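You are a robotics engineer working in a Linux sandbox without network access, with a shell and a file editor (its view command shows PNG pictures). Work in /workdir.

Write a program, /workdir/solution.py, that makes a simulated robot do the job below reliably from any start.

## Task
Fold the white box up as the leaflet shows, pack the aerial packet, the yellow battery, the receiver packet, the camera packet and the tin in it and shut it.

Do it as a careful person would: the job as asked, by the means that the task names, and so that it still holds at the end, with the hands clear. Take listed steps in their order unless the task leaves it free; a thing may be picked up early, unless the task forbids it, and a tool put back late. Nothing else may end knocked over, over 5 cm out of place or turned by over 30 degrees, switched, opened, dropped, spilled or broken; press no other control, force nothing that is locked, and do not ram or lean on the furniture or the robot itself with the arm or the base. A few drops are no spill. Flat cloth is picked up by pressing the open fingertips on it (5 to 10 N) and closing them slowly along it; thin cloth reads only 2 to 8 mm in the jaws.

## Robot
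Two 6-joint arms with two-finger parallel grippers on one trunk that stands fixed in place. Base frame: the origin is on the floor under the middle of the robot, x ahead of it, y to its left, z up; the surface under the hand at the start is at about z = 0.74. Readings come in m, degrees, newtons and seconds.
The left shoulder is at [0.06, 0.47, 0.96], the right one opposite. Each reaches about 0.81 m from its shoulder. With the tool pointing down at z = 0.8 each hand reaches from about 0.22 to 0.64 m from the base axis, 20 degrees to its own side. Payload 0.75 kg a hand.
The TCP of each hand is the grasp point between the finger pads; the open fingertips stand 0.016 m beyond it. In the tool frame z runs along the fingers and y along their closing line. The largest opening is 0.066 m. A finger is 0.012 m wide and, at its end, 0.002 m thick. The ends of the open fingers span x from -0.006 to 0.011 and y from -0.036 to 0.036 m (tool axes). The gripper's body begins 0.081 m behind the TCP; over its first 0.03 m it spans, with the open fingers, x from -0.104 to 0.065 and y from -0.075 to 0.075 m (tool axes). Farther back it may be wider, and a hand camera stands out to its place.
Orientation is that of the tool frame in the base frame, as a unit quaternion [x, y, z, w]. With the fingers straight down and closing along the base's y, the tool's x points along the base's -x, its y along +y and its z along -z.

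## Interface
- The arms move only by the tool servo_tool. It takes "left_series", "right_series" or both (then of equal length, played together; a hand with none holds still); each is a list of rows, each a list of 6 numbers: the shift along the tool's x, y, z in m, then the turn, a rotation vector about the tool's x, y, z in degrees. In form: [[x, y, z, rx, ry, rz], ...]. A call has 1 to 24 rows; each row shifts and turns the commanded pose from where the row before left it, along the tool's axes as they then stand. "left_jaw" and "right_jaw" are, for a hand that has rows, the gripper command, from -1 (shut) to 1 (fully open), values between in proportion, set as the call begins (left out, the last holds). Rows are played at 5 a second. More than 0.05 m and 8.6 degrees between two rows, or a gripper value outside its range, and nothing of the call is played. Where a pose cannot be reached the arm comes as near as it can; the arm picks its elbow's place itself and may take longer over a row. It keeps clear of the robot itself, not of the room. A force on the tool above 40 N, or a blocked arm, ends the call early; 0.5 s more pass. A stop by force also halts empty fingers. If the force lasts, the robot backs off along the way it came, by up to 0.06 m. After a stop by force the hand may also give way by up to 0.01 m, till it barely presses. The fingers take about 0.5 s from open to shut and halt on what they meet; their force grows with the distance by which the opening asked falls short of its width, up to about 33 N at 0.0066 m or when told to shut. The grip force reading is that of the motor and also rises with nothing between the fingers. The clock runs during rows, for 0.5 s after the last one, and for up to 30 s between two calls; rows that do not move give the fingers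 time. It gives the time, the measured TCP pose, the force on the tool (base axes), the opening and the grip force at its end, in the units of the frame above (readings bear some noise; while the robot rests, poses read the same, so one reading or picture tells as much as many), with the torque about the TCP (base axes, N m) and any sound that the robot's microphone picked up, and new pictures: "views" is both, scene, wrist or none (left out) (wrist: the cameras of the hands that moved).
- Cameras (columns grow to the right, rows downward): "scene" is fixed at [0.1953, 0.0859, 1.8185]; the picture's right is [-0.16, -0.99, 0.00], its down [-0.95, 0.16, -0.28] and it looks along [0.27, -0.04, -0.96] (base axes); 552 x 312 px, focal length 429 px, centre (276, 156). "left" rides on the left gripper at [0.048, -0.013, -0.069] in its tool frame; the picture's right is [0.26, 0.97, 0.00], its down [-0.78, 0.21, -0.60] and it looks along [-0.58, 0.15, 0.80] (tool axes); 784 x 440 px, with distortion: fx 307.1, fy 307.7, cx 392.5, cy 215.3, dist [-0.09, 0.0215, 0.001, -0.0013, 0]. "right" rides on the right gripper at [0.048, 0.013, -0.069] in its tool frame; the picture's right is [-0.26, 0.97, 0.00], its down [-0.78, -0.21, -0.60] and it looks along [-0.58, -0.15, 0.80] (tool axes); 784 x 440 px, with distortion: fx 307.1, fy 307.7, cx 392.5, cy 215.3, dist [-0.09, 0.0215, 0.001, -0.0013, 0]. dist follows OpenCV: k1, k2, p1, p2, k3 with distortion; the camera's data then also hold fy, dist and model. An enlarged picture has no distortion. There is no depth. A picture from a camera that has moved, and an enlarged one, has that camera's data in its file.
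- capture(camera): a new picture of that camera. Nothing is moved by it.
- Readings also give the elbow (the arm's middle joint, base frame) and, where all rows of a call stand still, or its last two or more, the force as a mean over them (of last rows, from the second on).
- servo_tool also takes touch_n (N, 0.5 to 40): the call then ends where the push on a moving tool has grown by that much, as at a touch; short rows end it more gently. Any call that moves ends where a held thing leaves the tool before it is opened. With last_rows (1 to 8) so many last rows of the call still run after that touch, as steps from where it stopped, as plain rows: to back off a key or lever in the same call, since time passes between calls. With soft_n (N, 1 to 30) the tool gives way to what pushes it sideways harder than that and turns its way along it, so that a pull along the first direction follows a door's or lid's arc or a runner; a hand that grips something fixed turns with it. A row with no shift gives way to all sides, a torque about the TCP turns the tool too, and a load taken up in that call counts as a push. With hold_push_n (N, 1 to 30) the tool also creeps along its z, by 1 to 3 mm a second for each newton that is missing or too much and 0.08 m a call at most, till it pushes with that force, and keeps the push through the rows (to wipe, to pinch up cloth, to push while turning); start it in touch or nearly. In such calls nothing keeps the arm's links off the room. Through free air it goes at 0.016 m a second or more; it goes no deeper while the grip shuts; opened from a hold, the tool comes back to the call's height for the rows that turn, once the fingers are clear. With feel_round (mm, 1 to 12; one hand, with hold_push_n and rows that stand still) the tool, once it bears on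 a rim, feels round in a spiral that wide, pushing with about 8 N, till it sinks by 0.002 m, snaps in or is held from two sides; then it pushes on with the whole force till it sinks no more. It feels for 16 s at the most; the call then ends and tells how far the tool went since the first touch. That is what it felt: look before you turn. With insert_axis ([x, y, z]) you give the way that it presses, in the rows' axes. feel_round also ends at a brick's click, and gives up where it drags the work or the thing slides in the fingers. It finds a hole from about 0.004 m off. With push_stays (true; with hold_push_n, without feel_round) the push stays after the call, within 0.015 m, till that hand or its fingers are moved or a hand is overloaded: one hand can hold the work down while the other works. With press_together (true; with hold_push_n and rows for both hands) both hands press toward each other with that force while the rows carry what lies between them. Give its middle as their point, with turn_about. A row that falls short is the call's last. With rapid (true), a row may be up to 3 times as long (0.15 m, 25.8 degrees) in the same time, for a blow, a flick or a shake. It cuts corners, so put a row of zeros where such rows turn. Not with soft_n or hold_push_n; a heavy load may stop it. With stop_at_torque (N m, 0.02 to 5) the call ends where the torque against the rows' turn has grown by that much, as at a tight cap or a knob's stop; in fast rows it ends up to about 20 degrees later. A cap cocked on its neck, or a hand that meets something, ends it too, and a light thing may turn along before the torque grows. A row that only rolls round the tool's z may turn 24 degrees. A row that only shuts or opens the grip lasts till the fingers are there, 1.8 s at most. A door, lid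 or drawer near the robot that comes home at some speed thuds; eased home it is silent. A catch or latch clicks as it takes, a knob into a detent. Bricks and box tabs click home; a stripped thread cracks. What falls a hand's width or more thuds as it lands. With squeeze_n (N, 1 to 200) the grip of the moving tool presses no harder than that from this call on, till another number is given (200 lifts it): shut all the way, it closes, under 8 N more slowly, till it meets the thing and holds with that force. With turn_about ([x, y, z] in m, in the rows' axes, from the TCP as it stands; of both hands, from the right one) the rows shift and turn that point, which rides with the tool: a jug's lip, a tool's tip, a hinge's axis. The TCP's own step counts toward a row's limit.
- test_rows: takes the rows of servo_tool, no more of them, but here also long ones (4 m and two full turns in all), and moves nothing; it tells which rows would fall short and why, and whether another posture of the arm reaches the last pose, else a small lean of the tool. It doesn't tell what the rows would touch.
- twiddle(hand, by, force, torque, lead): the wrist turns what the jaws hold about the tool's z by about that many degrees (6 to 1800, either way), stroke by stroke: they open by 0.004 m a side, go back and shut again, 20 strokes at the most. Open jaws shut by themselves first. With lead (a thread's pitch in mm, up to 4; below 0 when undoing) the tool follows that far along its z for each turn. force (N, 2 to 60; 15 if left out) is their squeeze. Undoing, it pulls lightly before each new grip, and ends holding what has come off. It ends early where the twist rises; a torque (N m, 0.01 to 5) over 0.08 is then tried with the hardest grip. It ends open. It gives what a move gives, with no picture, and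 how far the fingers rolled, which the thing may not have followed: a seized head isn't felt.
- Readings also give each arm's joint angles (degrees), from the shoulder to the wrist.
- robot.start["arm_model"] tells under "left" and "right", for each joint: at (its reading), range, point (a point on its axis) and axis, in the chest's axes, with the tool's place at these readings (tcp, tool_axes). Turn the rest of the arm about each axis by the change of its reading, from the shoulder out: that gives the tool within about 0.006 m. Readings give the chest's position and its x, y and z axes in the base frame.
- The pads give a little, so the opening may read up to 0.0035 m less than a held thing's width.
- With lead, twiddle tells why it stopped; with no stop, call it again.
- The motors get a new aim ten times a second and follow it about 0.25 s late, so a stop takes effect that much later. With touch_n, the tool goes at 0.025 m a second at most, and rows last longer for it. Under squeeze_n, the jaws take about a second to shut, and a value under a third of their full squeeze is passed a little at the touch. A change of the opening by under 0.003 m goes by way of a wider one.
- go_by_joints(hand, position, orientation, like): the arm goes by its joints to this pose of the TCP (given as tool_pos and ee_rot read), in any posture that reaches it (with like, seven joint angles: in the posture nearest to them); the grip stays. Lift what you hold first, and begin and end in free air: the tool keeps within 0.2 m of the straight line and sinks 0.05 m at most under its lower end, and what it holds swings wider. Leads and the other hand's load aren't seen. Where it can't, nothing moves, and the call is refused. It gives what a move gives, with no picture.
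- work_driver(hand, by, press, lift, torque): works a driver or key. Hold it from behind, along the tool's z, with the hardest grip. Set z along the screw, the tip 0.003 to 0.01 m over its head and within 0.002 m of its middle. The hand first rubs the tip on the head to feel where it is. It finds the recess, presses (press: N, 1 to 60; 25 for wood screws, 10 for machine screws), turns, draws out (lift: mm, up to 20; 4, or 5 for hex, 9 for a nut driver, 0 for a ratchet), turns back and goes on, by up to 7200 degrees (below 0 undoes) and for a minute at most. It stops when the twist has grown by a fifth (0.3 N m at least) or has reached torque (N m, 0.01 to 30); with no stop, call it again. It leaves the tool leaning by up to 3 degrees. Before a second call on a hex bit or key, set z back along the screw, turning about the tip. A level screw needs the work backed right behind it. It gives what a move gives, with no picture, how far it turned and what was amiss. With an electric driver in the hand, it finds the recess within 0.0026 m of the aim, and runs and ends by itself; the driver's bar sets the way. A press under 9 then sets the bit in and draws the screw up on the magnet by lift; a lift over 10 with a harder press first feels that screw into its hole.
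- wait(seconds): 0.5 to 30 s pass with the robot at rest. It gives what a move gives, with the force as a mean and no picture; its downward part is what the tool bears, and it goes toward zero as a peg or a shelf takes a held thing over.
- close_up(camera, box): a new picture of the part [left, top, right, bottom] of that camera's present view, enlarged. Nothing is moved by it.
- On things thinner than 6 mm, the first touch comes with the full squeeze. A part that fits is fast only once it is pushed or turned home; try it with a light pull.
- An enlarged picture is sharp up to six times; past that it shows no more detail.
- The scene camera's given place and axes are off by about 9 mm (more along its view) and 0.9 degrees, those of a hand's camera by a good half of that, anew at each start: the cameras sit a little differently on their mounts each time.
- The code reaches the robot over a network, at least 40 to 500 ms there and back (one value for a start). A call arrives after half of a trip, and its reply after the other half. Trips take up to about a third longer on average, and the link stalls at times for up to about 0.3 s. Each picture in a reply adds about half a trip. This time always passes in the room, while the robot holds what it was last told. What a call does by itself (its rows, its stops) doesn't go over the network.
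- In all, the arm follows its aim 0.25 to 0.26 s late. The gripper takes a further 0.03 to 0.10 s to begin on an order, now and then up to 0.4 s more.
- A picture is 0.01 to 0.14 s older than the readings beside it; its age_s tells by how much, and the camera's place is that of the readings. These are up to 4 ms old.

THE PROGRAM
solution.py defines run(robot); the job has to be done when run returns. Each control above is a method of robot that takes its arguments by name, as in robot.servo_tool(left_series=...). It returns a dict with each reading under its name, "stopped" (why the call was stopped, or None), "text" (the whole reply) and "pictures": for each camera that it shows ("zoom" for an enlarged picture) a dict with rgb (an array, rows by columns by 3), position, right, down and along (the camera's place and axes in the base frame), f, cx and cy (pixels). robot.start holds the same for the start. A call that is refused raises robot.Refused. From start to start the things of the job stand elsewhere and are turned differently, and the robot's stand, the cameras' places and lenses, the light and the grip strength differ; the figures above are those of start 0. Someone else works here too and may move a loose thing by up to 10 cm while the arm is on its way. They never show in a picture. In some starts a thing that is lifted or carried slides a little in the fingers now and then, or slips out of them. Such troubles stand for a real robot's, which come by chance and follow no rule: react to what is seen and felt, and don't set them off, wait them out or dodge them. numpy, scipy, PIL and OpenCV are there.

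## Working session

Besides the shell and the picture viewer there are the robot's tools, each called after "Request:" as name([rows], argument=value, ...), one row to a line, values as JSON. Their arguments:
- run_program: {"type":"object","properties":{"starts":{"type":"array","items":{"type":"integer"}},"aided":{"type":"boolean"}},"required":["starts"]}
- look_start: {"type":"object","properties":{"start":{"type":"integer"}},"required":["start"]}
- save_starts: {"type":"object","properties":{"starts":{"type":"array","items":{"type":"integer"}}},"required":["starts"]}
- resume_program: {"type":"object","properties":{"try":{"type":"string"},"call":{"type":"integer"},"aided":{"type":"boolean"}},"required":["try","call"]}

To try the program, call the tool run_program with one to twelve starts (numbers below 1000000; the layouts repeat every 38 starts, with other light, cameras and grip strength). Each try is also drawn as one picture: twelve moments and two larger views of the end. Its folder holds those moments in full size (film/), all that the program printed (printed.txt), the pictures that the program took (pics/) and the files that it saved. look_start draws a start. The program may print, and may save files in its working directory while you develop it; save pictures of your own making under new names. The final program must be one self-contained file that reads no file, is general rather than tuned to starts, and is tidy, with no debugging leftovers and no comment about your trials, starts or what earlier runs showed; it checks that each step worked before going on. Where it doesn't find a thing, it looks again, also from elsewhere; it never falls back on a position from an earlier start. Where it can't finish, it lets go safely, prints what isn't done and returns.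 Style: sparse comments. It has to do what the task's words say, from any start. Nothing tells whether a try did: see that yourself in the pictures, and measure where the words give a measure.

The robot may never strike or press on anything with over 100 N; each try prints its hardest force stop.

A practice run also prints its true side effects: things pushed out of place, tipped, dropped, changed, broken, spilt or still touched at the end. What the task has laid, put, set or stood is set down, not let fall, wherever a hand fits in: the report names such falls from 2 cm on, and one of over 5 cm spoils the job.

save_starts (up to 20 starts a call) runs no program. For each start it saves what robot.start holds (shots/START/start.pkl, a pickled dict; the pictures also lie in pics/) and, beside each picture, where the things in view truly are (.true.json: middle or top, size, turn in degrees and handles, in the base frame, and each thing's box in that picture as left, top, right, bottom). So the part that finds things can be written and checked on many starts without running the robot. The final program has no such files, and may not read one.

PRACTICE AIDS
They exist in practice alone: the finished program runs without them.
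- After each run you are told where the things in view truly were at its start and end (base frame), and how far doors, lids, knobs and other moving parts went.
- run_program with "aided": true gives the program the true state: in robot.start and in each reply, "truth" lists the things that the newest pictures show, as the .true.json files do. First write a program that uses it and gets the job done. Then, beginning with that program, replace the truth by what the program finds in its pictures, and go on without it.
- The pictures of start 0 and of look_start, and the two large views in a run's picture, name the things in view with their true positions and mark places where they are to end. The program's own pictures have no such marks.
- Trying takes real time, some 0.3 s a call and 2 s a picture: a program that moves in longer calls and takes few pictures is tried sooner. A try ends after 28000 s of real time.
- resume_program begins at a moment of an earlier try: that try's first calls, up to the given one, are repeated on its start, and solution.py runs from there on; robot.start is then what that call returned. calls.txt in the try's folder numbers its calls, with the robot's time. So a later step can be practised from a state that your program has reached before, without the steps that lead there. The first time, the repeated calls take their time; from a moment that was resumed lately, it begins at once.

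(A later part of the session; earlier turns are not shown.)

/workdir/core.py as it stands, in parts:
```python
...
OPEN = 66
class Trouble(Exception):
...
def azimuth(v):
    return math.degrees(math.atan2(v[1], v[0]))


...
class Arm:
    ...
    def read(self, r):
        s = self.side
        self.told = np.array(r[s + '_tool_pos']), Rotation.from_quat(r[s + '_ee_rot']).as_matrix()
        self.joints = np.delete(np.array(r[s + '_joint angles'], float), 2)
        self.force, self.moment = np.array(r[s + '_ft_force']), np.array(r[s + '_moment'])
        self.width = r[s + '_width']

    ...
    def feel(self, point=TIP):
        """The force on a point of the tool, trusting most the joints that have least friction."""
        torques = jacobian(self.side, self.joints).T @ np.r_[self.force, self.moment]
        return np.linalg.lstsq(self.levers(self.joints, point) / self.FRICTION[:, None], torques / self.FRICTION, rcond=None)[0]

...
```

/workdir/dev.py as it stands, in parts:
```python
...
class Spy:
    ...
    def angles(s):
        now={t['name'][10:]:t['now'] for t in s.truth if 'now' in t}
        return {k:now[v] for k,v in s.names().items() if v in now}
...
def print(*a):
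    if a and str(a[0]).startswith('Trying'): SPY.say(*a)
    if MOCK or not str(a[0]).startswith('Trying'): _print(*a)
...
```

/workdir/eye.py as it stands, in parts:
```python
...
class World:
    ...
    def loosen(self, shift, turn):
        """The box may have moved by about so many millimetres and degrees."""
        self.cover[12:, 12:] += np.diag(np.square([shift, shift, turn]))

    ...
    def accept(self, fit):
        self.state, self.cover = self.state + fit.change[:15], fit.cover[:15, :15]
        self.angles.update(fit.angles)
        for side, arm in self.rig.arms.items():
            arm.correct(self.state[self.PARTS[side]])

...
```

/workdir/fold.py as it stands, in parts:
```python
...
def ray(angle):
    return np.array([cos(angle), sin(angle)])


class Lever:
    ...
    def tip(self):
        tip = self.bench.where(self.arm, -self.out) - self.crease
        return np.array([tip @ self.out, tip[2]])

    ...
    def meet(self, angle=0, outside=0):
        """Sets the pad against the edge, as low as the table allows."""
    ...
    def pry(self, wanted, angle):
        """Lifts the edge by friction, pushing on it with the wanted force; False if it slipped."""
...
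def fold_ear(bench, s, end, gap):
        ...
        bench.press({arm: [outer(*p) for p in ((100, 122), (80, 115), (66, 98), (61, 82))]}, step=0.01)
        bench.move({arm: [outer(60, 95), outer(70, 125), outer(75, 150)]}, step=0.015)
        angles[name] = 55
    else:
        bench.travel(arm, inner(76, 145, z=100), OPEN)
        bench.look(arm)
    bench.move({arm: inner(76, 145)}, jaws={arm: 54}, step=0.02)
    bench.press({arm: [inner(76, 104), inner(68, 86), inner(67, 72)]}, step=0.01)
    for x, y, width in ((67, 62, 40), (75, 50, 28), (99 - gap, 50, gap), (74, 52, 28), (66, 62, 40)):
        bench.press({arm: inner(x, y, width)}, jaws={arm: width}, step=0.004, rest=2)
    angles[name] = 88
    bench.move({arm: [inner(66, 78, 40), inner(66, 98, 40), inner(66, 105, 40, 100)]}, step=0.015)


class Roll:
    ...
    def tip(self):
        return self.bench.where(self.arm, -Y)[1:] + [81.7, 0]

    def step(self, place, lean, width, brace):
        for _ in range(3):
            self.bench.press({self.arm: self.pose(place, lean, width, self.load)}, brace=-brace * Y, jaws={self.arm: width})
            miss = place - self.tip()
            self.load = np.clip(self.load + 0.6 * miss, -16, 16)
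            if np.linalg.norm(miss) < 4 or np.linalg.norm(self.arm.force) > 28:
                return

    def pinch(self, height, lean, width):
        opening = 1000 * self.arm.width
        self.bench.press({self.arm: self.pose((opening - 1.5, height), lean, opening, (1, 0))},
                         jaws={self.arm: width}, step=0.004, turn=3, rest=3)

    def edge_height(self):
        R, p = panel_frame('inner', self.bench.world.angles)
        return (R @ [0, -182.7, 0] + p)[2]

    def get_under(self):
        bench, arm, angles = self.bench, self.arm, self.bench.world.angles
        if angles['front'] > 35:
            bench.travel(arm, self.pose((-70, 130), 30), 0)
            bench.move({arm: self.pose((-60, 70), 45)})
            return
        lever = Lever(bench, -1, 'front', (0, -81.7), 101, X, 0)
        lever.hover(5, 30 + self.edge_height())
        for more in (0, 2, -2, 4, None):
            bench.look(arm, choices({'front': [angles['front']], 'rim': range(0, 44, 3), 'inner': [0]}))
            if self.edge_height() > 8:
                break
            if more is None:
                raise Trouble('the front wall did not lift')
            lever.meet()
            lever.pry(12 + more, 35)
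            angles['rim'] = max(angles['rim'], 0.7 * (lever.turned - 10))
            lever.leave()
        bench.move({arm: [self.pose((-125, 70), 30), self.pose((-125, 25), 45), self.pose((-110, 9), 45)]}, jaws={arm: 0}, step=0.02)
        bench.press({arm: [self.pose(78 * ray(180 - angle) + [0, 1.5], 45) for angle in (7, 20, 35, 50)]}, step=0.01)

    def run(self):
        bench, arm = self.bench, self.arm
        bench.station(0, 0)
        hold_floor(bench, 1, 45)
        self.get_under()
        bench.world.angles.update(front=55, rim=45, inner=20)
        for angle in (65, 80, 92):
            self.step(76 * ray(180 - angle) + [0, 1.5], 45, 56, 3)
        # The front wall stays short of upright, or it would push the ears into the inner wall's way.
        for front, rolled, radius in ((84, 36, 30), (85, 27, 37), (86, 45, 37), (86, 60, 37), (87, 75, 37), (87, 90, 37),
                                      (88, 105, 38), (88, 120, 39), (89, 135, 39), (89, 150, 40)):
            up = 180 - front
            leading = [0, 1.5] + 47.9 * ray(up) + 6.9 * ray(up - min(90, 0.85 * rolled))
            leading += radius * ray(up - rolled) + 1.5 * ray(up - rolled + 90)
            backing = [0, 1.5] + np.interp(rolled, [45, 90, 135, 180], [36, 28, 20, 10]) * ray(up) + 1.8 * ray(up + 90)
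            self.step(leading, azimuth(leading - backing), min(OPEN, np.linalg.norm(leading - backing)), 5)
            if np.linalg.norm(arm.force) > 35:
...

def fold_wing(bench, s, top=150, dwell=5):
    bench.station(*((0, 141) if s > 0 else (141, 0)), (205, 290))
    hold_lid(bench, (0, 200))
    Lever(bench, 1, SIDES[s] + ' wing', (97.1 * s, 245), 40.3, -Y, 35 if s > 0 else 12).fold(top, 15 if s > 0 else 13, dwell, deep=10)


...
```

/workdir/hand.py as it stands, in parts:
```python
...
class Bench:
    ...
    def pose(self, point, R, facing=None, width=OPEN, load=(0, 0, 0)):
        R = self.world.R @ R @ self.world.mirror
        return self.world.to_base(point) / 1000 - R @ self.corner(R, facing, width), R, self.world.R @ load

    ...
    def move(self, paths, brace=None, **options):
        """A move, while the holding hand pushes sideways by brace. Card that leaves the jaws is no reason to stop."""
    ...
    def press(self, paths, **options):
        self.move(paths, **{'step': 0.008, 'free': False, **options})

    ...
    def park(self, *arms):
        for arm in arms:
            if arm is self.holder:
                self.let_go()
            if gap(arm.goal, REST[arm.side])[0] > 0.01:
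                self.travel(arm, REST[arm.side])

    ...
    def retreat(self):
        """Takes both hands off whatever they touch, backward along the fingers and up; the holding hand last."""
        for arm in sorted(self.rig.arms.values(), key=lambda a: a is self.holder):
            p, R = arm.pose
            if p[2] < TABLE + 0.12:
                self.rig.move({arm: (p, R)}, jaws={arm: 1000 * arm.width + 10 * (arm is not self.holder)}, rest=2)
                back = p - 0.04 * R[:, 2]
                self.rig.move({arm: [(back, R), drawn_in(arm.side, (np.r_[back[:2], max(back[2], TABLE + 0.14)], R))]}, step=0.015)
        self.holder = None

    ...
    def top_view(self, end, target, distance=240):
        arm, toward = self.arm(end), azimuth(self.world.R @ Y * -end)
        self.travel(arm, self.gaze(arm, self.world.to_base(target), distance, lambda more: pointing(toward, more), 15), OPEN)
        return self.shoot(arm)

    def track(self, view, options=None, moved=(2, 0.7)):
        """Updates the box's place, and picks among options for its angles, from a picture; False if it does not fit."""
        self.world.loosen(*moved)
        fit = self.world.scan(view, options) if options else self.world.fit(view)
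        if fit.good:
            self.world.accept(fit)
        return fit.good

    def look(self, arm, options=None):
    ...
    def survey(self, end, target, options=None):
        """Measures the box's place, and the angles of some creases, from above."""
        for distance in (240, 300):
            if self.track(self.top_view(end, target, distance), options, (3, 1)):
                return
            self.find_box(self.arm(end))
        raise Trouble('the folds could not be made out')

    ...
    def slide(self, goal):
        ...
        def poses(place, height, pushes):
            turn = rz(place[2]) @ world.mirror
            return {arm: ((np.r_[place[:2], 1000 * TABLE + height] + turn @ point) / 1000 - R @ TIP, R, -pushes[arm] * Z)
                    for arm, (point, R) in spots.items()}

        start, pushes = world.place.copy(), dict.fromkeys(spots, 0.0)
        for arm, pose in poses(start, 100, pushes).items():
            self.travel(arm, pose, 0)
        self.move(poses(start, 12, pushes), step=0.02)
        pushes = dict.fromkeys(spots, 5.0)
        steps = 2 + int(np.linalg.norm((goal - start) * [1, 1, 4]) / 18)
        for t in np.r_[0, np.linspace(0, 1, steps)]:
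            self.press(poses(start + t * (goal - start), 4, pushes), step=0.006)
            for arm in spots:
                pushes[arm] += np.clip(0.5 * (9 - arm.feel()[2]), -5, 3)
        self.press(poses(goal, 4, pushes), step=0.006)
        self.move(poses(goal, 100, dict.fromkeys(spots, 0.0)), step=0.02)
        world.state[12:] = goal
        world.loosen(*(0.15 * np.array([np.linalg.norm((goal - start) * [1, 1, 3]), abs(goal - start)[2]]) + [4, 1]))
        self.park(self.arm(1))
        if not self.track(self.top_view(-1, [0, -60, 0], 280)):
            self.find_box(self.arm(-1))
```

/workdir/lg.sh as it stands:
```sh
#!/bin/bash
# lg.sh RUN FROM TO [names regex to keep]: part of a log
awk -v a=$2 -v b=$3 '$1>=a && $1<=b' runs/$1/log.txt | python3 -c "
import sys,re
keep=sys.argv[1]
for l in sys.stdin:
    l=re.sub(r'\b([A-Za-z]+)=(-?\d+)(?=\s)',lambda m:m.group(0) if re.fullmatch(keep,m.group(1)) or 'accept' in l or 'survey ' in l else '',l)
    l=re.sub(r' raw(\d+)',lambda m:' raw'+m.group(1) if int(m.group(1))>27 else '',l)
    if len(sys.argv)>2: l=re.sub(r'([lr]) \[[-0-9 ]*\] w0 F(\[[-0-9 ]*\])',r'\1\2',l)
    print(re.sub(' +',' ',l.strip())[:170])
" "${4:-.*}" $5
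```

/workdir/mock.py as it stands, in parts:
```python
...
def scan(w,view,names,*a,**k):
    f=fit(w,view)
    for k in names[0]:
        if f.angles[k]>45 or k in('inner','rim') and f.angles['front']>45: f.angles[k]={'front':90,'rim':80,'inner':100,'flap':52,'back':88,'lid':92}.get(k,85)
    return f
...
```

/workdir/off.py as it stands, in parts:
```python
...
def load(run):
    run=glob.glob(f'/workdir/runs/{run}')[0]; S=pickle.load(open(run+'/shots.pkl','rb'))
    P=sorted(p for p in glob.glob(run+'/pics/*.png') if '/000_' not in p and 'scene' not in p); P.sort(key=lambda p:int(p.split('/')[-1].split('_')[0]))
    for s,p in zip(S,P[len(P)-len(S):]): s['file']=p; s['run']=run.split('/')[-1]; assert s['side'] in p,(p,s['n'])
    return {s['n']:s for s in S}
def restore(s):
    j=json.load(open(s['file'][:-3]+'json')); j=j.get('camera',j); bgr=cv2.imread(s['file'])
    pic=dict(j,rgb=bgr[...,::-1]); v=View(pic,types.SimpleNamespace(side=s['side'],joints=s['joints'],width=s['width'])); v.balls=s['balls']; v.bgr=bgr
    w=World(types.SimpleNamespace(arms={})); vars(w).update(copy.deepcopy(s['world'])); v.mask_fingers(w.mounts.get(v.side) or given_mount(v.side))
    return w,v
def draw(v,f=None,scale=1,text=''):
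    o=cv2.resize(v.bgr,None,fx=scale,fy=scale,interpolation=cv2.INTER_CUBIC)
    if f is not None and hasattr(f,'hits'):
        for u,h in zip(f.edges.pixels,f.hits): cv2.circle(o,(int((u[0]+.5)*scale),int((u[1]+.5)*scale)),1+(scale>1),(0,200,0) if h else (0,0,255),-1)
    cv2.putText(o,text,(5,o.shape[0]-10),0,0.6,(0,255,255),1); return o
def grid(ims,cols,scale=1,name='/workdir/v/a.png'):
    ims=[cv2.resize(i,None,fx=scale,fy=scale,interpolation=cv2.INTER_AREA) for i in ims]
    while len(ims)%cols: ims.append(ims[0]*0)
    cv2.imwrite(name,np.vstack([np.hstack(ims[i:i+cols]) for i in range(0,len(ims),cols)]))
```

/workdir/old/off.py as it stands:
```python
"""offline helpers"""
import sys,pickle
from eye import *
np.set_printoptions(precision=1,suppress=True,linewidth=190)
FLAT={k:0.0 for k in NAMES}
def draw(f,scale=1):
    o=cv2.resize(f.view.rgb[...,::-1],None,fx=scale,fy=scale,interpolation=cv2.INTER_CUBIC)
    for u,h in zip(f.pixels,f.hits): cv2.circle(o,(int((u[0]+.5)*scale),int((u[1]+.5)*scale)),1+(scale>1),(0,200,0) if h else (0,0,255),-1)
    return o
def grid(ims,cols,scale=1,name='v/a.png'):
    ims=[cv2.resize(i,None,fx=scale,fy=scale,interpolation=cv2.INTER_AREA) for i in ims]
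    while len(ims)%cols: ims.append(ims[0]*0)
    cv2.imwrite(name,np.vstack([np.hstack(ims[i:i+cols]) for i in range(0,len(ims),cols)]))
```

```bash
cd /workdir && ./lg.sh 056_start13 67 120 'x' | grep -E "things|transfer|Try" | cut -c1-150;  ./lg.sh 056_start4 649 832 'x' | grep -E "things|transfer|Try|shot|accept" | cut -c1-200
```

```text
71 shot r <genexpr>/transfer/close_look true
71 things
74 shot r transfer/search/wide_view true
74 things tin [440 -430]113 e[-1 2]31
77 shot r <genexpr>/transfer/close_look true
77 things tin [440 -431]156 e[-1 1]74
96 shot r <genexpr>/transfer/close_look true
96 things tin [380 -400]110 e[0 1]12
96 transfer tin True [12 -435 11]
100 shot r <genexpr>/transfer/close_look true
100 things yel [539 -191]114 e[-1 2]-1 | rec [565 355]24 e[2 -6]1
120 shot r <genexpr>/transfer/close_look true
120 things yel [522 -319]20 e[3 1]-0
120 transfer yellow battery True [156 -357 10]
649 shot l ensure/survey/top_view true
649 accept 0.68 126 place [392.8 -71.6 -4.2] err [-6.2 2.4 0.8] flap=50(51)
649 == pack the things
668 shot r station/slide/top_view true
668 accept 0.68 152 place [397. -65.1 -1.3] err [-6. 1.9 0.7]
674 shot l pack_one/transfer/close_look true
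674 things aer [459 342]162 e[-10 4]0 | cam [432 443]147 e[-10 3]0
693 shot l pack_one/transfer/close_look true
693 accept 0.40 38 place [395.8 -64.6 -1.3] err [-7.2 2.4 0.7]
693 things aer [392 -66]88 e[-7 1]0 | yel [498 -342]16 e[-2 1]0
693 transfer aerial packet True [-4 -1 14]
698 shot r pack_one/transfer/close_look true
698 things yel [498 -340]15 e[-2 3]-1
718 shot r pack_one/transfer/close_look true
718 accept 0.73 111 place [396.5 -66.9 -1.2] err [-6.5 0.1 0.8]
718 things yel [451 -87]90 e[-6 8]1 | cam [431 444]53 e[-11 4]86
718 transfer yellow battery True [54 -19 14]
723 shot l pack_one/transfer/close_look true
723 things rec [284 419]126 e[-12 2]0
744 shot l pack_one/transfer/close_look true
744 accept 0.32 25 place [394.9 -64.5 -1.5] err [-5.1 1.5 0.5]
744 things aer [389 -64]88 e[-6 2]1 | rec [338 -93]89 e[-7 1]1
744 transfer receiver packet True [-56 -30 13]
748 shot l pack_one/transfer/close_look true
748 things cam [432 443]148 e[-10 3]1
767 shot l pack_one/transfer/close_look true
767 accept 0.40 57 place [392.8 -63.6 -1.5] err [-7.2 2.4 0.5]
767 things aer [388 -64]87 e[-7 2]0 | rec [338 -95]88 e[-7 -1]-0 | cam [341 -27]88 e[-7 2]-0
767 transfer camera packet True [-53 35 14]
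772 shot r pack_one/transfer/close_look true
772 things tin [606 -247]14 e[-3 6]90
793 shot r pack_one/transfer/close_look true
793 accept 0.73 100 place [396.3 -63.7 -1.6] err [-6.7 2.3 0.4]
793 things tin [452 -24]188 e[-7 5]10
793 transfer tin True [54 41 14]
796 shot r run/pack/top_view true
796 accept 0.69 149 place [396.4 -63.6 -1.7] err [-6.6 2.4 0.3]
796 things aer [391 -64]87 e[-6 2]0 | yel [449 -88]90 e[-6 6]1 | tin [452 -25]110 e[-7 4]-68
799 shot r pack/search/wide_view true
799 things aer [389 -64]87 e[-8 2]-0 | tin [450 -28]142 e[-9 1]-36
803 shot l pack/search/wide_view true
803 things
807 shot r pack/search/wide_view true
807 things aer [389 -65]88 e[-8 1]1 | yel [448 -90]93 e[-7 4]4 | cam [341 -28]87 e[-10 1]-1
811 shot l pack/search/wide_view true
811 things aer [391 -63]87 e[-6 3]0
815 shot r pack/search/wide_view true
815 things yel [449 -80]84 e[-6 14]-5
819 shot l pack/search/wide_view true
819 things
823 shot r pack/search/wide_view true
823 things cam [342 -25]88 e[-9 4]0
827 shot l pack/search/wide_view true
827 things
831 shot r pack/search/wide_view true
831 things
```

```bash
cd /workdir && python3 - <<'E'
from off import *
S=load('056_start9'); ks=[k for k in S if k>705]; print([(k,S[k]['caller']) for k in ks])
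ims=[]
for k in ks[-6:]:
    w,v=restore(S[k]); ims.append(draw(v,text=str(k)))
grid(ims,2,0.9)
E
./lg.sh 056_start9 709 795 'back|lid|flap' | cut -c1-130
```

```text
[(709, ['pack', 'search', 'wide_view']), (714, ['lift', 'survey', 'top_view']), (723, ['act', 'lift', 'look']), (752, ['act', 'shut', 'look']), (780, ['ensure', 'survey', 'top_view']), (783, ['survey', 'find_box', 'wide_view']), (786, ['survey', 'find_box', 'wide_view']), (789, ['survey', 'find_box', 'wide_view']), (792, ['ensure', 'survey', 'top_view'])]
709 shot r pack/search/wide_view true flap=52
709 things aer [408 -68]91 e[1 -6]1 | yel [467 -91]92 e[1 -4]2 | rec [356 -98]87 e[-0 -6]-4 | cam [354 -27]88 e[1 -5]-3
709 == shut the lid
710 CK stage
711 CK ensure
714 shot r lift/survey/top_view true flap=52
714 accept 0.68 125 place [410.3 -64.9 0.5] err [-0.7 -4.9 -0.5]
714 survey
716 r [26 -22 117] w0 F[5 4 -1]
717 r [24 -18 11] w0 F[0 -0 2]
718 r [24 -23 3] w0 F[1 0 17]
719 r [23 -23 3] w0 F[1 2 22]
719 hold r [23 -23 3] down 17 [1 2 22]
721 l [0 289 64] w66 F[1 1 2] | r [24 -22 4] w0 F[-0 2 22] flap=52
723 shot l act/lift/look true flap=52
723 accept 0.91 50 place [411.6 -63.4 0.6] err [ 0.6 -3.4 -0.4]
724 l [-1 257 10] w66 F[-3 4 2] | r [23 -24 4] w0 F[0 2 20] flap=70
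725 l [1 255 9] w66 F[-3 3 2] | r [23 -24 4] w0 F[2 3 25] flap=74
726 l [2 254 8] w66 F[-2 2 3] | r [23 -24 4] w0 F[3 4 25] flap=74
727 l [2 254 7] w66 F[-1 3 2] | r [22 -25 3] w0 F[2 4 24] flap=73
728 l [1 254 5] w66 F[-2 2 4] | r [23 -24 3] w0 F[2 4 24] flap=72
729 l [2 251 5] w66 F[-6 16 5] | r [22 -24 4] w0 F[1 -2 21] flap=81
730 l [2 251 5] w66 F[1 12 -1] | r [23 -24 4] w0 F[1 -3 26] raw28 flap=82
731 l [2 251 14] w66 F[-1 11 -3] | r [22 -25 3] w0 F[0 -1 26] lid=3 flap=79
732 l [2 249 26] w66 F[1 10 -1] | r [23 -24 4] w0 F[-0 -1 24] lid=5 flap=76
733 l [1 247 36] w66 F[1 11 -2] | r [23 -25 4] w0 F[3 -1 24] lid=8 flap=73
734 l [1 244 47] w66 F[-1 13 -1] | r [23 -25 4] w0 F[2 -1 24] lid=11 flap=69
735 l [1 241 57] w66 F[-1 10 -2] | r [23 -25 4] w0 F[3 1 24] lid=12 flap=66
736 l [1 238 68] w66 F[-1 12 0] | r [22 -25 4] w0 F[1 -2 24] lid=16 flap=63
737 l [1 233 78] w66 F[-2 11 0] | r [22 -25 4] w0 F[3 0 24] lid=20 flap=59
738 l [1 226 88] w66 F[-1 10 0] | r [22 -25 4] w0 F[3 1 23] lid=31 flap=57
738 pry lid (10, 30) True turned 32 push 5 lid=31 flap=57
739 l [-0 141 149] w66 F[2 -1 -1] | r [23 -25 4] w0 F[1 -2 21] lid=58 flap=52
740 l [-0 271 163] w66 F[0 -1 -3] | r [22 -25 3] w0 F[3 4 21] flap=52
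741 l [-1 291 60] w0 F[-2 0 1] | r [22 -25 3] w0 F[2 3 22] lid=23 flap=52
743 l [3 126 7] w0 F[-7 13 6] | r [23 -28 3] w0 F[0 -0 23] back=8 lid=75
744 l [5 122 16] w0 F[-4 15 4] | r [24 -30 3] w0 F[-2 -5 27] raw28 back=20 lid=58
745 l [5 112 33] w0 F[-2 12 5] | r [24 -30 3] w0 F[-2 -5 26] raw29 back=44 lid=36
746 l [5 97 44] w0 F[-2 7 4] | r [25 -30 4] w0 F[-3 -7 29] raw32 back=65 lid=36
747 l [1 149 21] w0 F[3 -3 -4] | r [24 -30 4] w0 F[-2 -4 25] back=27 lid=36
748 r [27 -25 103] w0 F[-0 0 -3] back=27 lid=36
752 shot r act/shut/look true back=27 lid=36
752 accept 0.52 53 place [412.8 -65. -0.1] err [-1.2 0. -0.1] back=27(27) lid=37(36)
753 r [-1 -86 39] w0 F[-5 -4 2] back=27 lid=36
754 l [-0 174 53] w66 F[1 -1 1] back=26 lid=34
755 l [1 127 52] w66 F[-3 4 4] | r [1 -83 40] w0 F[3 -1 -3] back=42 lid=53
756 l [0 110 55] w66 F[-3 4 3] | r [0 -83 41] w0 F[4 -0 -4] back=50 lid=56
757 l [-3 98 59] w66 F[-2 3 2] | r [-0 -83 42] w0 F[3 0 -3] back=57 lid=57
758 l [-2 88 64] w66 F[-2 7 2] | r [-0 -83 42] w0 F[3 -4 -1] back=71 lid=41
759 l [-1 76 66] w66 F[-5 11 2] | r [0 -84 42] w0 F[2 -6 -0] back=90 lid=40
760 l [-3 64 61] w66 F[1 6 -3] | r [0 -84 42] w0 F[2 -5 -0] back=90 lid=44
761 l [-1 56 53] w66 F[-2 8 2] | r [0 -84 42] w0 F[2 -6 0] back=90 lid=67 flap=51
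762 l [-1 60 55] w66 F[3 -3 -1] | r [-0 -83 43] w0 F[1 -0 -2] back=89 lid=65 flap=51
763 r [-2 -80 111] w36 F[-3 -3 2] back=88 lid=68 flap=51
764 l [2 60 55] w66 F[-1 1 0] | r [2 -93 73] w36 F[0 -0 1] back=90 lid=69 flap=51
765 l [0 59 55] w66 F[-2 6 0] | r [1 -86 68] w36 F[-3 -3 4] back=90 lid=68 flap=71
766 l [-1 59 53] w66 F[-2 8 1] | r [1 -78 63] w36 F[-4 -5 3] back=90 lid=68 flap=91
767 l [-1 56 54] w66 F[-3 8 0] | r [0 -74 60] w36 F[-4 -8 4] back=90 lid=68 flap=103
768 l [1 58 53] w66 F[-4 14 2] | r [2 -71 57] w35 F[-6 -15 8] back=90 lid=69 flap=106
769 l [1 57 52] w66 F[-4 16 4] | r [2 -71 49] w35 F[-3 -12 5] back=90 lid=72 flap=108
770 l [2 55 52] w66 F[-4 16 6] | r [2 -72 41] w35 F[-2 -11 4] back=91 lid=75 flap=110
771 l [2 58 49] w66 F[-1 3 6] | r [3 -80 40] w36 F[4 2 -4] back=87 lid=82 flap=92
772 r [3 -100 107] w36 F[-1 -1 -2] back=87 lid=82 flap=92
773 r [-4 -57 47] w0 F[1 0 7] back=89 lid=93 flap=87
774 l [0 70 122] w66 F[-1 0 -3] back=89 lid=94 flap=86
775 r [-2 -54 123] w0 F[-0 1 -4] back=88 lid=95 flap=85
778 r [13 -35 202] w66 F[-3 -4 -1] lid=95 flap=85
780 shot r ensure/survey/top_view true lid=95 flap=85
780 TRACK FAILED
783 shot r survey/find_box/wide_view true back=88 lid=95 flap=85
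786 shot r survey/find_box/wide_view true back=88 lid=95 flap=85
789 shot r survey/find_box/wide_view true back=88 lid=95 flap=85
789 accept 0.74 62 place [411.5 -77.5 -0.4] err [ -4.5 -18.5 -0.4]
792 shot r ensure/survey/top_view true lid=95 flap=85
792 accept 0.58 41 place [412.4 -76.3 -0.2] err [ -3.6 -17.3 -0.2] back=77 lid=95(95)
792 survey back=77 lid=95(95)
792 FAILED Trouble('it would not stay') ensure:1753 < lid:1800 < run:1942
```

View /workdir/v/a.png

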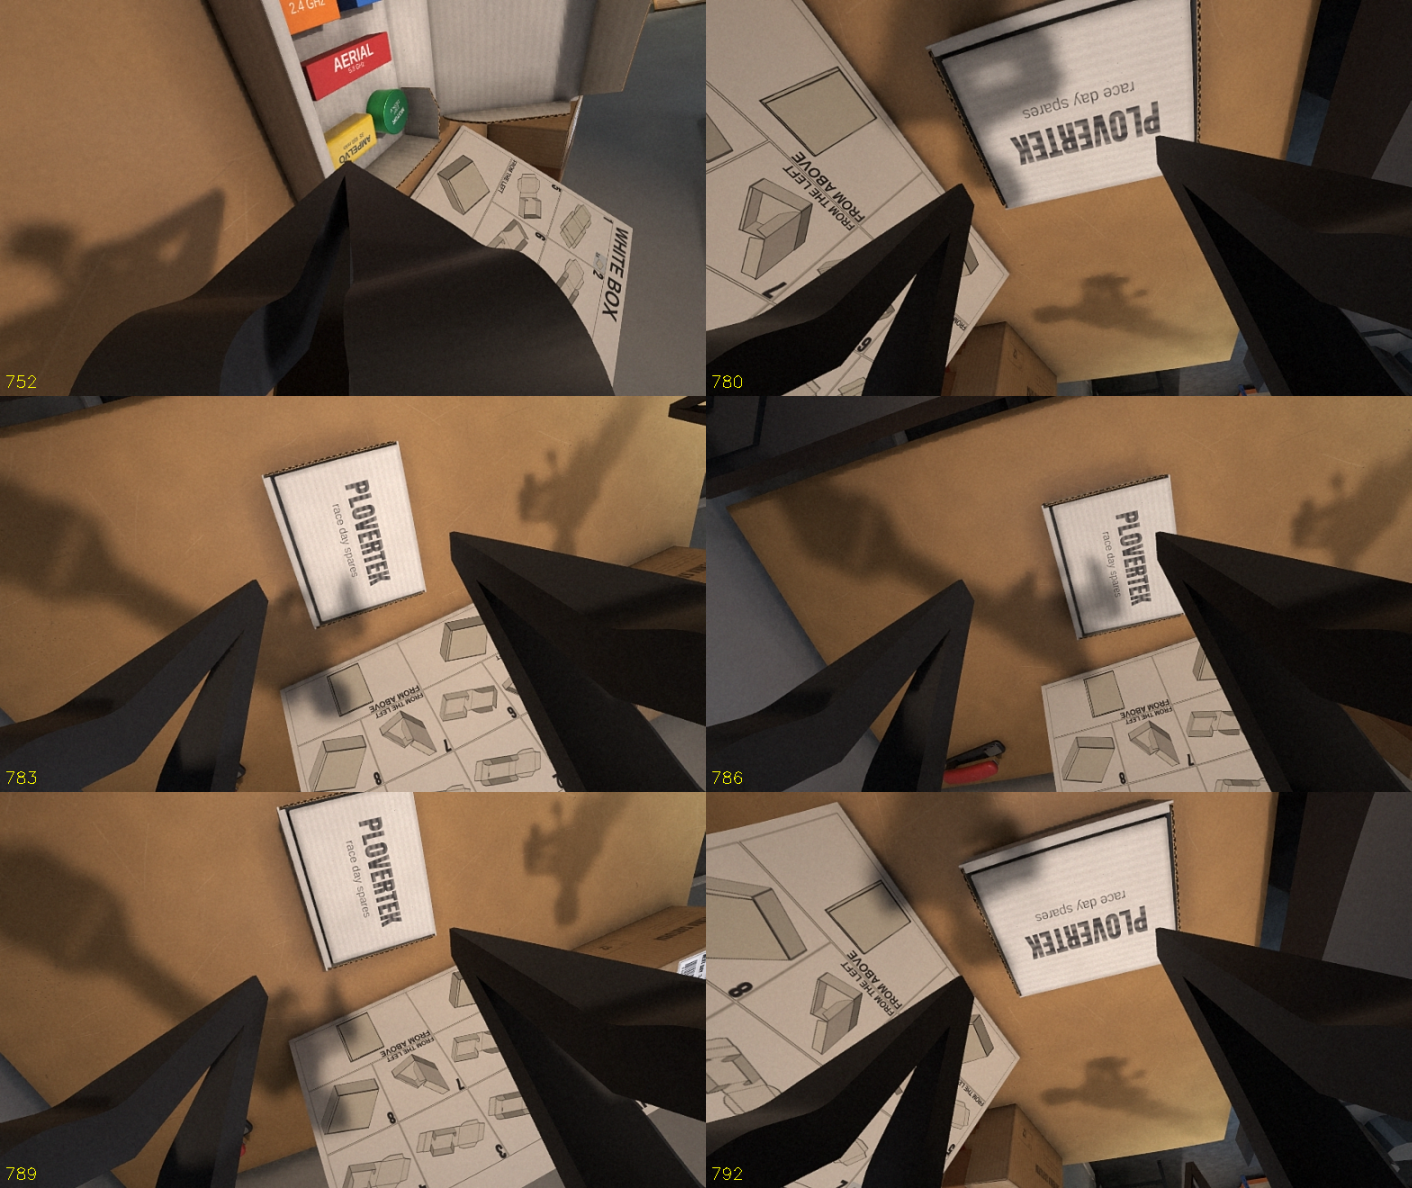

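```bash
cd /workdir && ./lg.sh 056_start24 417 472 'front|rim|inner|NFE|NS' h | sed 's/| [lr]\[[-0-9 ]*\]//' | cut -c1-120 | head -60
```

```text
417 shot l ensure/survey/top_view true front=52 inner=70 NS=85 NFE=88
417 accept 0.44 72 place [416.3 63.5 -4.5] err [ 0.3 -1.5 -0.5] front=53(52) rim=44 inner=62(70)
417 survey front=53(52) rim=44 inner=62(70) <<<
417 slide [416.3 63.5 -4.5] -> [398. 67. 0.]
418 r[1 -1 -3] front=52 rim=34 inner=70 NS=85 NFE=88
421 l[1 -0 2] front=52 rim=34 inner=70 NS=85 NFE=88
422 l[1 1 2]  front=52 rim=34 inner=70 NS=85 NFE=88
423 l[-2 -2 10]  front=52 rim=34 inner=70 NS=85 NFE=88
424 l[-1 -1 12]  front=52 rim=34 inner=70 NS=85 NFE=88
425 l[5 3 1]  front=52 rim=34 inner=70 NS=84 NFE=88
426 l[6 2 1]  front=52 rim=34 inner=70 NS=84 NFE=88
427 l[7 3 4]  front=52 rim=34 inner=70 NS=84 NFE=88
428 l[-1 -0 -3]  front=51 rim=33 inner=69 NS=84 NFE=88
431 l [11 -98 186] w66 F[-0 1 -2] front=51 rim=33 inner=69 NS=84 NFE=88
433 shot l station/slide/top_view true front=51 rim=33 inner=69 NS=84 NFE=88
433 accept 0.59 143 place [407.7 68. -1.9] err [ 0.7 -3. 0.1]
436 r[-3 4 3] front=51 inner=69 NS=84 NFE=88
437 r[-4 7 17] front=51 inner=69 NS=84 NFE=88
438 r[-4 8 20] front=51 inner=69 NS=84 NFE=88
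438 hold r [-0 44 8] down 15 [-4 8 20]
440 l[0 0 2]  front=51 rim=33 inner=69 NS=84
441 l[1 1 1]  front=51 rim=33 inner=69 NS=84 NFE=88
442 l [-1 -135 49] w56 F[-3 -0 2]  front=51 rim=33 inner=69 NS=84 NFE=88
443 l [-2 -115 55] w56 F[-2 -1 -2]  front=51 rim=33 inner=69 NS=84 NFE=88
444 l [-1 -98 59] w56 F[-4 -2 2]  front=51 rim=33 inner=69 NS=84 NFE=88
445 l [1 -81 60] w48 F[-4 -4 3]  front=85 rim=33 inner=69 NS=84 NFE=89
446 l [0 -81 61] w56 F[-2 -4 -1]  front=85 rim=33 inner=69 NS=84 NFE=89
447 l [-1 -72 61] w56 F[-1 -4 -4]  front=91 rim=33 inner=69 NS=84 NFE=92
448 l [-0 -68 59] w55 F[-2 -7 -0]  front=91 rim=33 inner=69 NS=84 NFE=94
449 l [0 -65 50] w54 F[-1 -6 0]  front=91 rim=33 inner=69 NS=84 NFE=98
450 l [0 -63 43] w51 F[-5 -10 6]  front=91 rim=33 inner=69 NS=84 NFE=97
451 l [1 -62 37] w49 F[-3 -9 7]  front=91 rim=32 inner=72 NS=84 NFE=100
452 !! stopped in row 2 (left hand): the held thing left the tool; the commanded pose is now the measured o
453 l [-1 -64 30] w46 F[-6 -11 -7]  front=80 rim=27 inner=86 NS=84 NFE=89
454 l [-1 -64 26] w42 F[-5 -12 -2]  front=83 rim=17 inner=104 NS=86 NFE=89
455 l [-1 -66 24] w41 F[-5 -8 -1]  front=83 rim=16 inner=105 NS=86 NFE=89
456 l [-2 -66 21] w38 F[-5 -7 0]  front=85 rim=13 inner=113 NS=87 NFE=89
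457 l [-2 -67 20] w38 F[-4 0 3]  front=85 rim=13 inner=114 NS=87 NFE=89
458 l [-1 -67 21] w38 F[-1 6 1]  front=84 rim=13 inner=114 NS=87 NFE=89
459 l [0 -65 21] w39 F[-6 -6 1]  front=83 rim=12 inner=113 NS=87 NFE=89
460 l [1 -65 21] w39 F[-4 -5 -2]  front=83 rim=12 inner=113 NS=87 NFE=89
461 l [1 -64 19] w38 F[-7 -8 0]  raw28 front=88 rim=12 inner=116 NS=86 NFE=89
462 l [2 -62 23] w41 F[-4 -5 -0]  front=84 rim=11 inner=109 NS=85 NFE=89
463 l [2 -64 19] w38 F[-7 -9 1]  raw29 front=88 rim=9 inner=119 NS=86 NFE=89
464 l [3 -62 22] w40 F[-2 -3 2]  front=84 rim=8 inner=112 NS=86 NFE=89
465 l [2 -63 20] w37 F[-7 -9 1]  raw29 front=88 rim=7 inner=121 NS=86 NFE=89
466 l [3 -62 22] w40 F[-1 -2 -0]  front=84 rim=7 inner=114 NS=86 NFE=89
467 l [2 -63 19] w37 F[-6 -9 1]  raw29 front=88 rim=7 inner=122 NS=86 NFE=89
468 l [3 -62 22] w40 F[1 -1 -2]  front=84 rim=6 inner=115 NS=86 NFE=89
469 l [3 -62 21] w38 F[-3 -6 -1]  raw28 front=84 rim=7 inner=118 NS=87 NFE=89
470 l [3 -62 23] w38 F[-7 -15 -0]  raw31 front=84 rim=7 inner=119 NS=87 NFE=89
471 !! stopped in row 4 (left hand): the arm was blocked; the commanded pose is now the measured one
471 Trying again: stopped in row 4 (left hand): the arm was blocked; the commanded pose is now the measured one
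```

```bash
cd /workdir && python3 - <<'E'
s=open('fold.py').read()
a=s.index("    def step(self, place, lean, width, brace):"); b=s.index("    def edge_height(self):")
s=s[:a]+'''    def step(self, place, lean, width, brace):
        for _ in range(3):
            self.bench.press({self.arm: self.pose(place, lean, width, self.load)}, brace=-brace * Y, jaws={self.arm: width})
            miss = place - self.tip()
            self.load = np.clip(self.load + [0.9, 0.6] * miss, -16, 16)
            if (abs(miss) < [1.5, 4]).all() or np.linalg.norm(self.arm.force) > 28:
                return

    def pinch(self, height, lean, width, down=0, squeeze=200):
        opening = 1000 * self.arm.width
        self.bench.press({self.arm: self.pose((opening - 1.5, height), lean, opening, (1, -down))},
                         jaws={self.arm: width}, step=0.004, turn=3, rest=3, squeeze_n=squeeze)

    def latch(self):
        """Pinches and rocks the two walls, and strokes the inner one down with a light grip, till both tabs click."""
        rig, clicks = self.bench.rig, self.bench.rig.clicks
        for down in (8, 12, 15):
            for pinch in ((24, 0, 20), (20, 0, 0), (20, -8, 0), (20, 4, 0), (20, -8, 0), (20, 2, 0),
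                          (20, 2, 0, 0, 7), (10, 2, 0, down, 7), (10, 2, 20)):
                self.pinch(*pinch)
                if rig.clicks > clicks + 1:
                    return True
        return False

'''+s[b:]
a=s.index("        # The front wall stays short"); b=s.index("def fold_wing")
s=s[:a]+'''        # Pressed fully upright, the front wall would jam the ears before the rim has pushed them down.
        for front, rolled, radius in ((85, 36, 30), (88, 50, 29), (89, 65, 28), (89, 80, 28), (89, 92, 28), (86, 95, 28),
                                      (89, 102, 29), (90, 118, 31), (90, 135, 32), (90, 150, 33)):
            up = 180 - front
            leading = [0, 1.5] + 47.9 * ray(up) + 6.9 * ray(up - min(90, 0.85 * rolled))
            leading += radius * ray(up - rolled) + 1.5 * ray(up - rolled + 90)
            backing = [0, 1.5] + np.interp(rolled, [45, 90, 135, 150], [36, 33, 25, 20]) * ray(up) + 1.8 * ray(up + 90)
            self.step(leading, azimuth(leading - backing), min(OPEN, np.linalg.norm(leading - backing)), 5)
            if np.linalg.norm(arm.force) > 35:
                raise Trouble('the inner wall is stuck')
        if self.latch():
            bench.world.angles.update({'front': 90, 'rim': 80, 'inner': 100, 'near side': 89, 'far side': 89,
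                                       'near front ear': 90, 'far front ear': 90})
        else:
            bench.world.angles.update(front=52, rim=40, inner=60)
        self.pinch(self.tip()[1], 0, 20)
        place = self.tip() + [5, 0]
        bench.press({arm: self.pose(place, 0, 32)}, jaws={arm: 32}, rest=3)
        bench.move({arm: self.pose(place + [0, 90], 0, 32)})


'''+s[b:]
s=s.replace("""        bench.move({arm: [self.pose((-125, 70), 30), self.pose((-125, 25), 45), self.pose((-110, 9), 45)]}, jaws={arm: 0}, step=0.02)
        bench.press({arm: [self.pose(78 * ray(180 - angle) + [0, 1.5], 45) for angle in (7, 20, 35, 50)]}, step=0.01)
""","""        bench.move({arm: [self.pose((-125, 70), 30), self.pose((-125, 25), 45), self.pose((-118, 11), 45)]}, jaws={arm: 0}, step=0.02)
        bench.move({arm: self.pose((-108, 7), 45)}, step=0.004)
        bench.press({arm: [self.pose((-100, 5.5), 45)] + [self.pose(78 * ray(180 - angle) + [0, 1.5], 45) for angle in (5, 20, 35, 50)]},
                    step=0.01)
""")
s=s.replace("if self.edge_height() > 8:","if self.edge_height() > 9:")
s=s.replace("""            lever.meet()
            lever.pry(12 + more, 35)""","""            lever.meet(max(0, math.degrees(self.edge_height() / 101) - 2))
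            lever.pry(13 + more, 35)""")
s=s.replace("(99 - gap, 50, gap)","(100 - gap, 50, gap)")
open('fold.py','w').write(s)

s=open('hand.py').read()
s=s.replace("""                self.rig.move({arm: (p, R)}, jaws={arm: 1000 * arm.width + 10 * (arm is not self.holder)}, rest=2)""",
"""                self.rig.move({arm: (p, R)}, jaws={arm: 1000 * arm.width + 10 * (arm is not self.holder)}, rest=2, squeeze_n=200)""")
a=s.index("        pushes = dict.fromkeys(spots, 5.0)"); b=s.index("        self.park(self.arm(1))\n        if not self.track(self.top_view(-1, [0, -60")
s=s[:a]+'''        pushes = dict.fromkeys(spots, 6.0)
        world.loosen(*(0.15 * np.array([np.linalg.norm((goal - start) * [1, 1, 3]), abs(goal - start)[2]]) + [4, 1]))
        for t in np.linspace(0, 1, 2 + int(np.linalg.norm((goal - start) * [1, 1, 4]) / 15)):
            world.state[12:] = start + t * (goal - start)
            self.press(poses(world.place, 4, pushes), step=0.006)
            for arm in spots:
                pushes[arm] = np.clip(pushes[arm] + 0.5 * (12 - arm.feel()[2]), 5, 16)
            if max(np.linalg.norm(arm.force) for arm in spots) > 30:
                break
        self.move(poses(world.place, 100, dict.fromkeys(spots, 0.0)), step=0.02)
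'''+s[b:]
s=s.replace("""    def track(self, view, options=None, moved=(2, 0.7)):
        \"\"\"Updates the box's place, and picks among options for its angles, from a picture; False if it does not fit.\"\"\"
        self.world.loosen(*moved)
        fit = self.world.scan(view, options) if options else self.world.fit(view)
        if fit.good:
            self.world.accept(fit)
        return fit.good
""","""    def track(self, view, options=None, moved=(2, 0.7), share=0):
        \"\"\"Updates the box's place, and picks among options for its angles, from a picture; False if it does not fit.\"\"\"
        self.world.loosen(*moved)
        fit = self.world.scan(view, options) if options else self.world.fit(view)
        if not fit.good or fit.share < share:
            return False
        self.world.accept(fit)
        return True
""")
s=s.replace("""        for distance in (240, 300):
            if self.track(self.top_view(end, target, distance), options, (3, 1)):""","""        for distance, share in ((240, 0.4), (300, 0.35), (270, 0)):
            if self.track(self.top_view(end, target, distance), options, (3, 1), share):""")
s=s.replace("if not self.track(self.top_view(-1, [0, -60, 0], 280)):","if not self.track(self.top_view(-1, [0, -60, 0], 280), share=0.45):")
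open('hand.py','w').write(s)
E
grep -n "accept" runs/056*/log.txt | awk '{print $3,$4}' | sort | awk '{b=int($1*10); c[b]++} END{for(k in c) print k/10,c[k]}' | sort
```

```text
0 287
```

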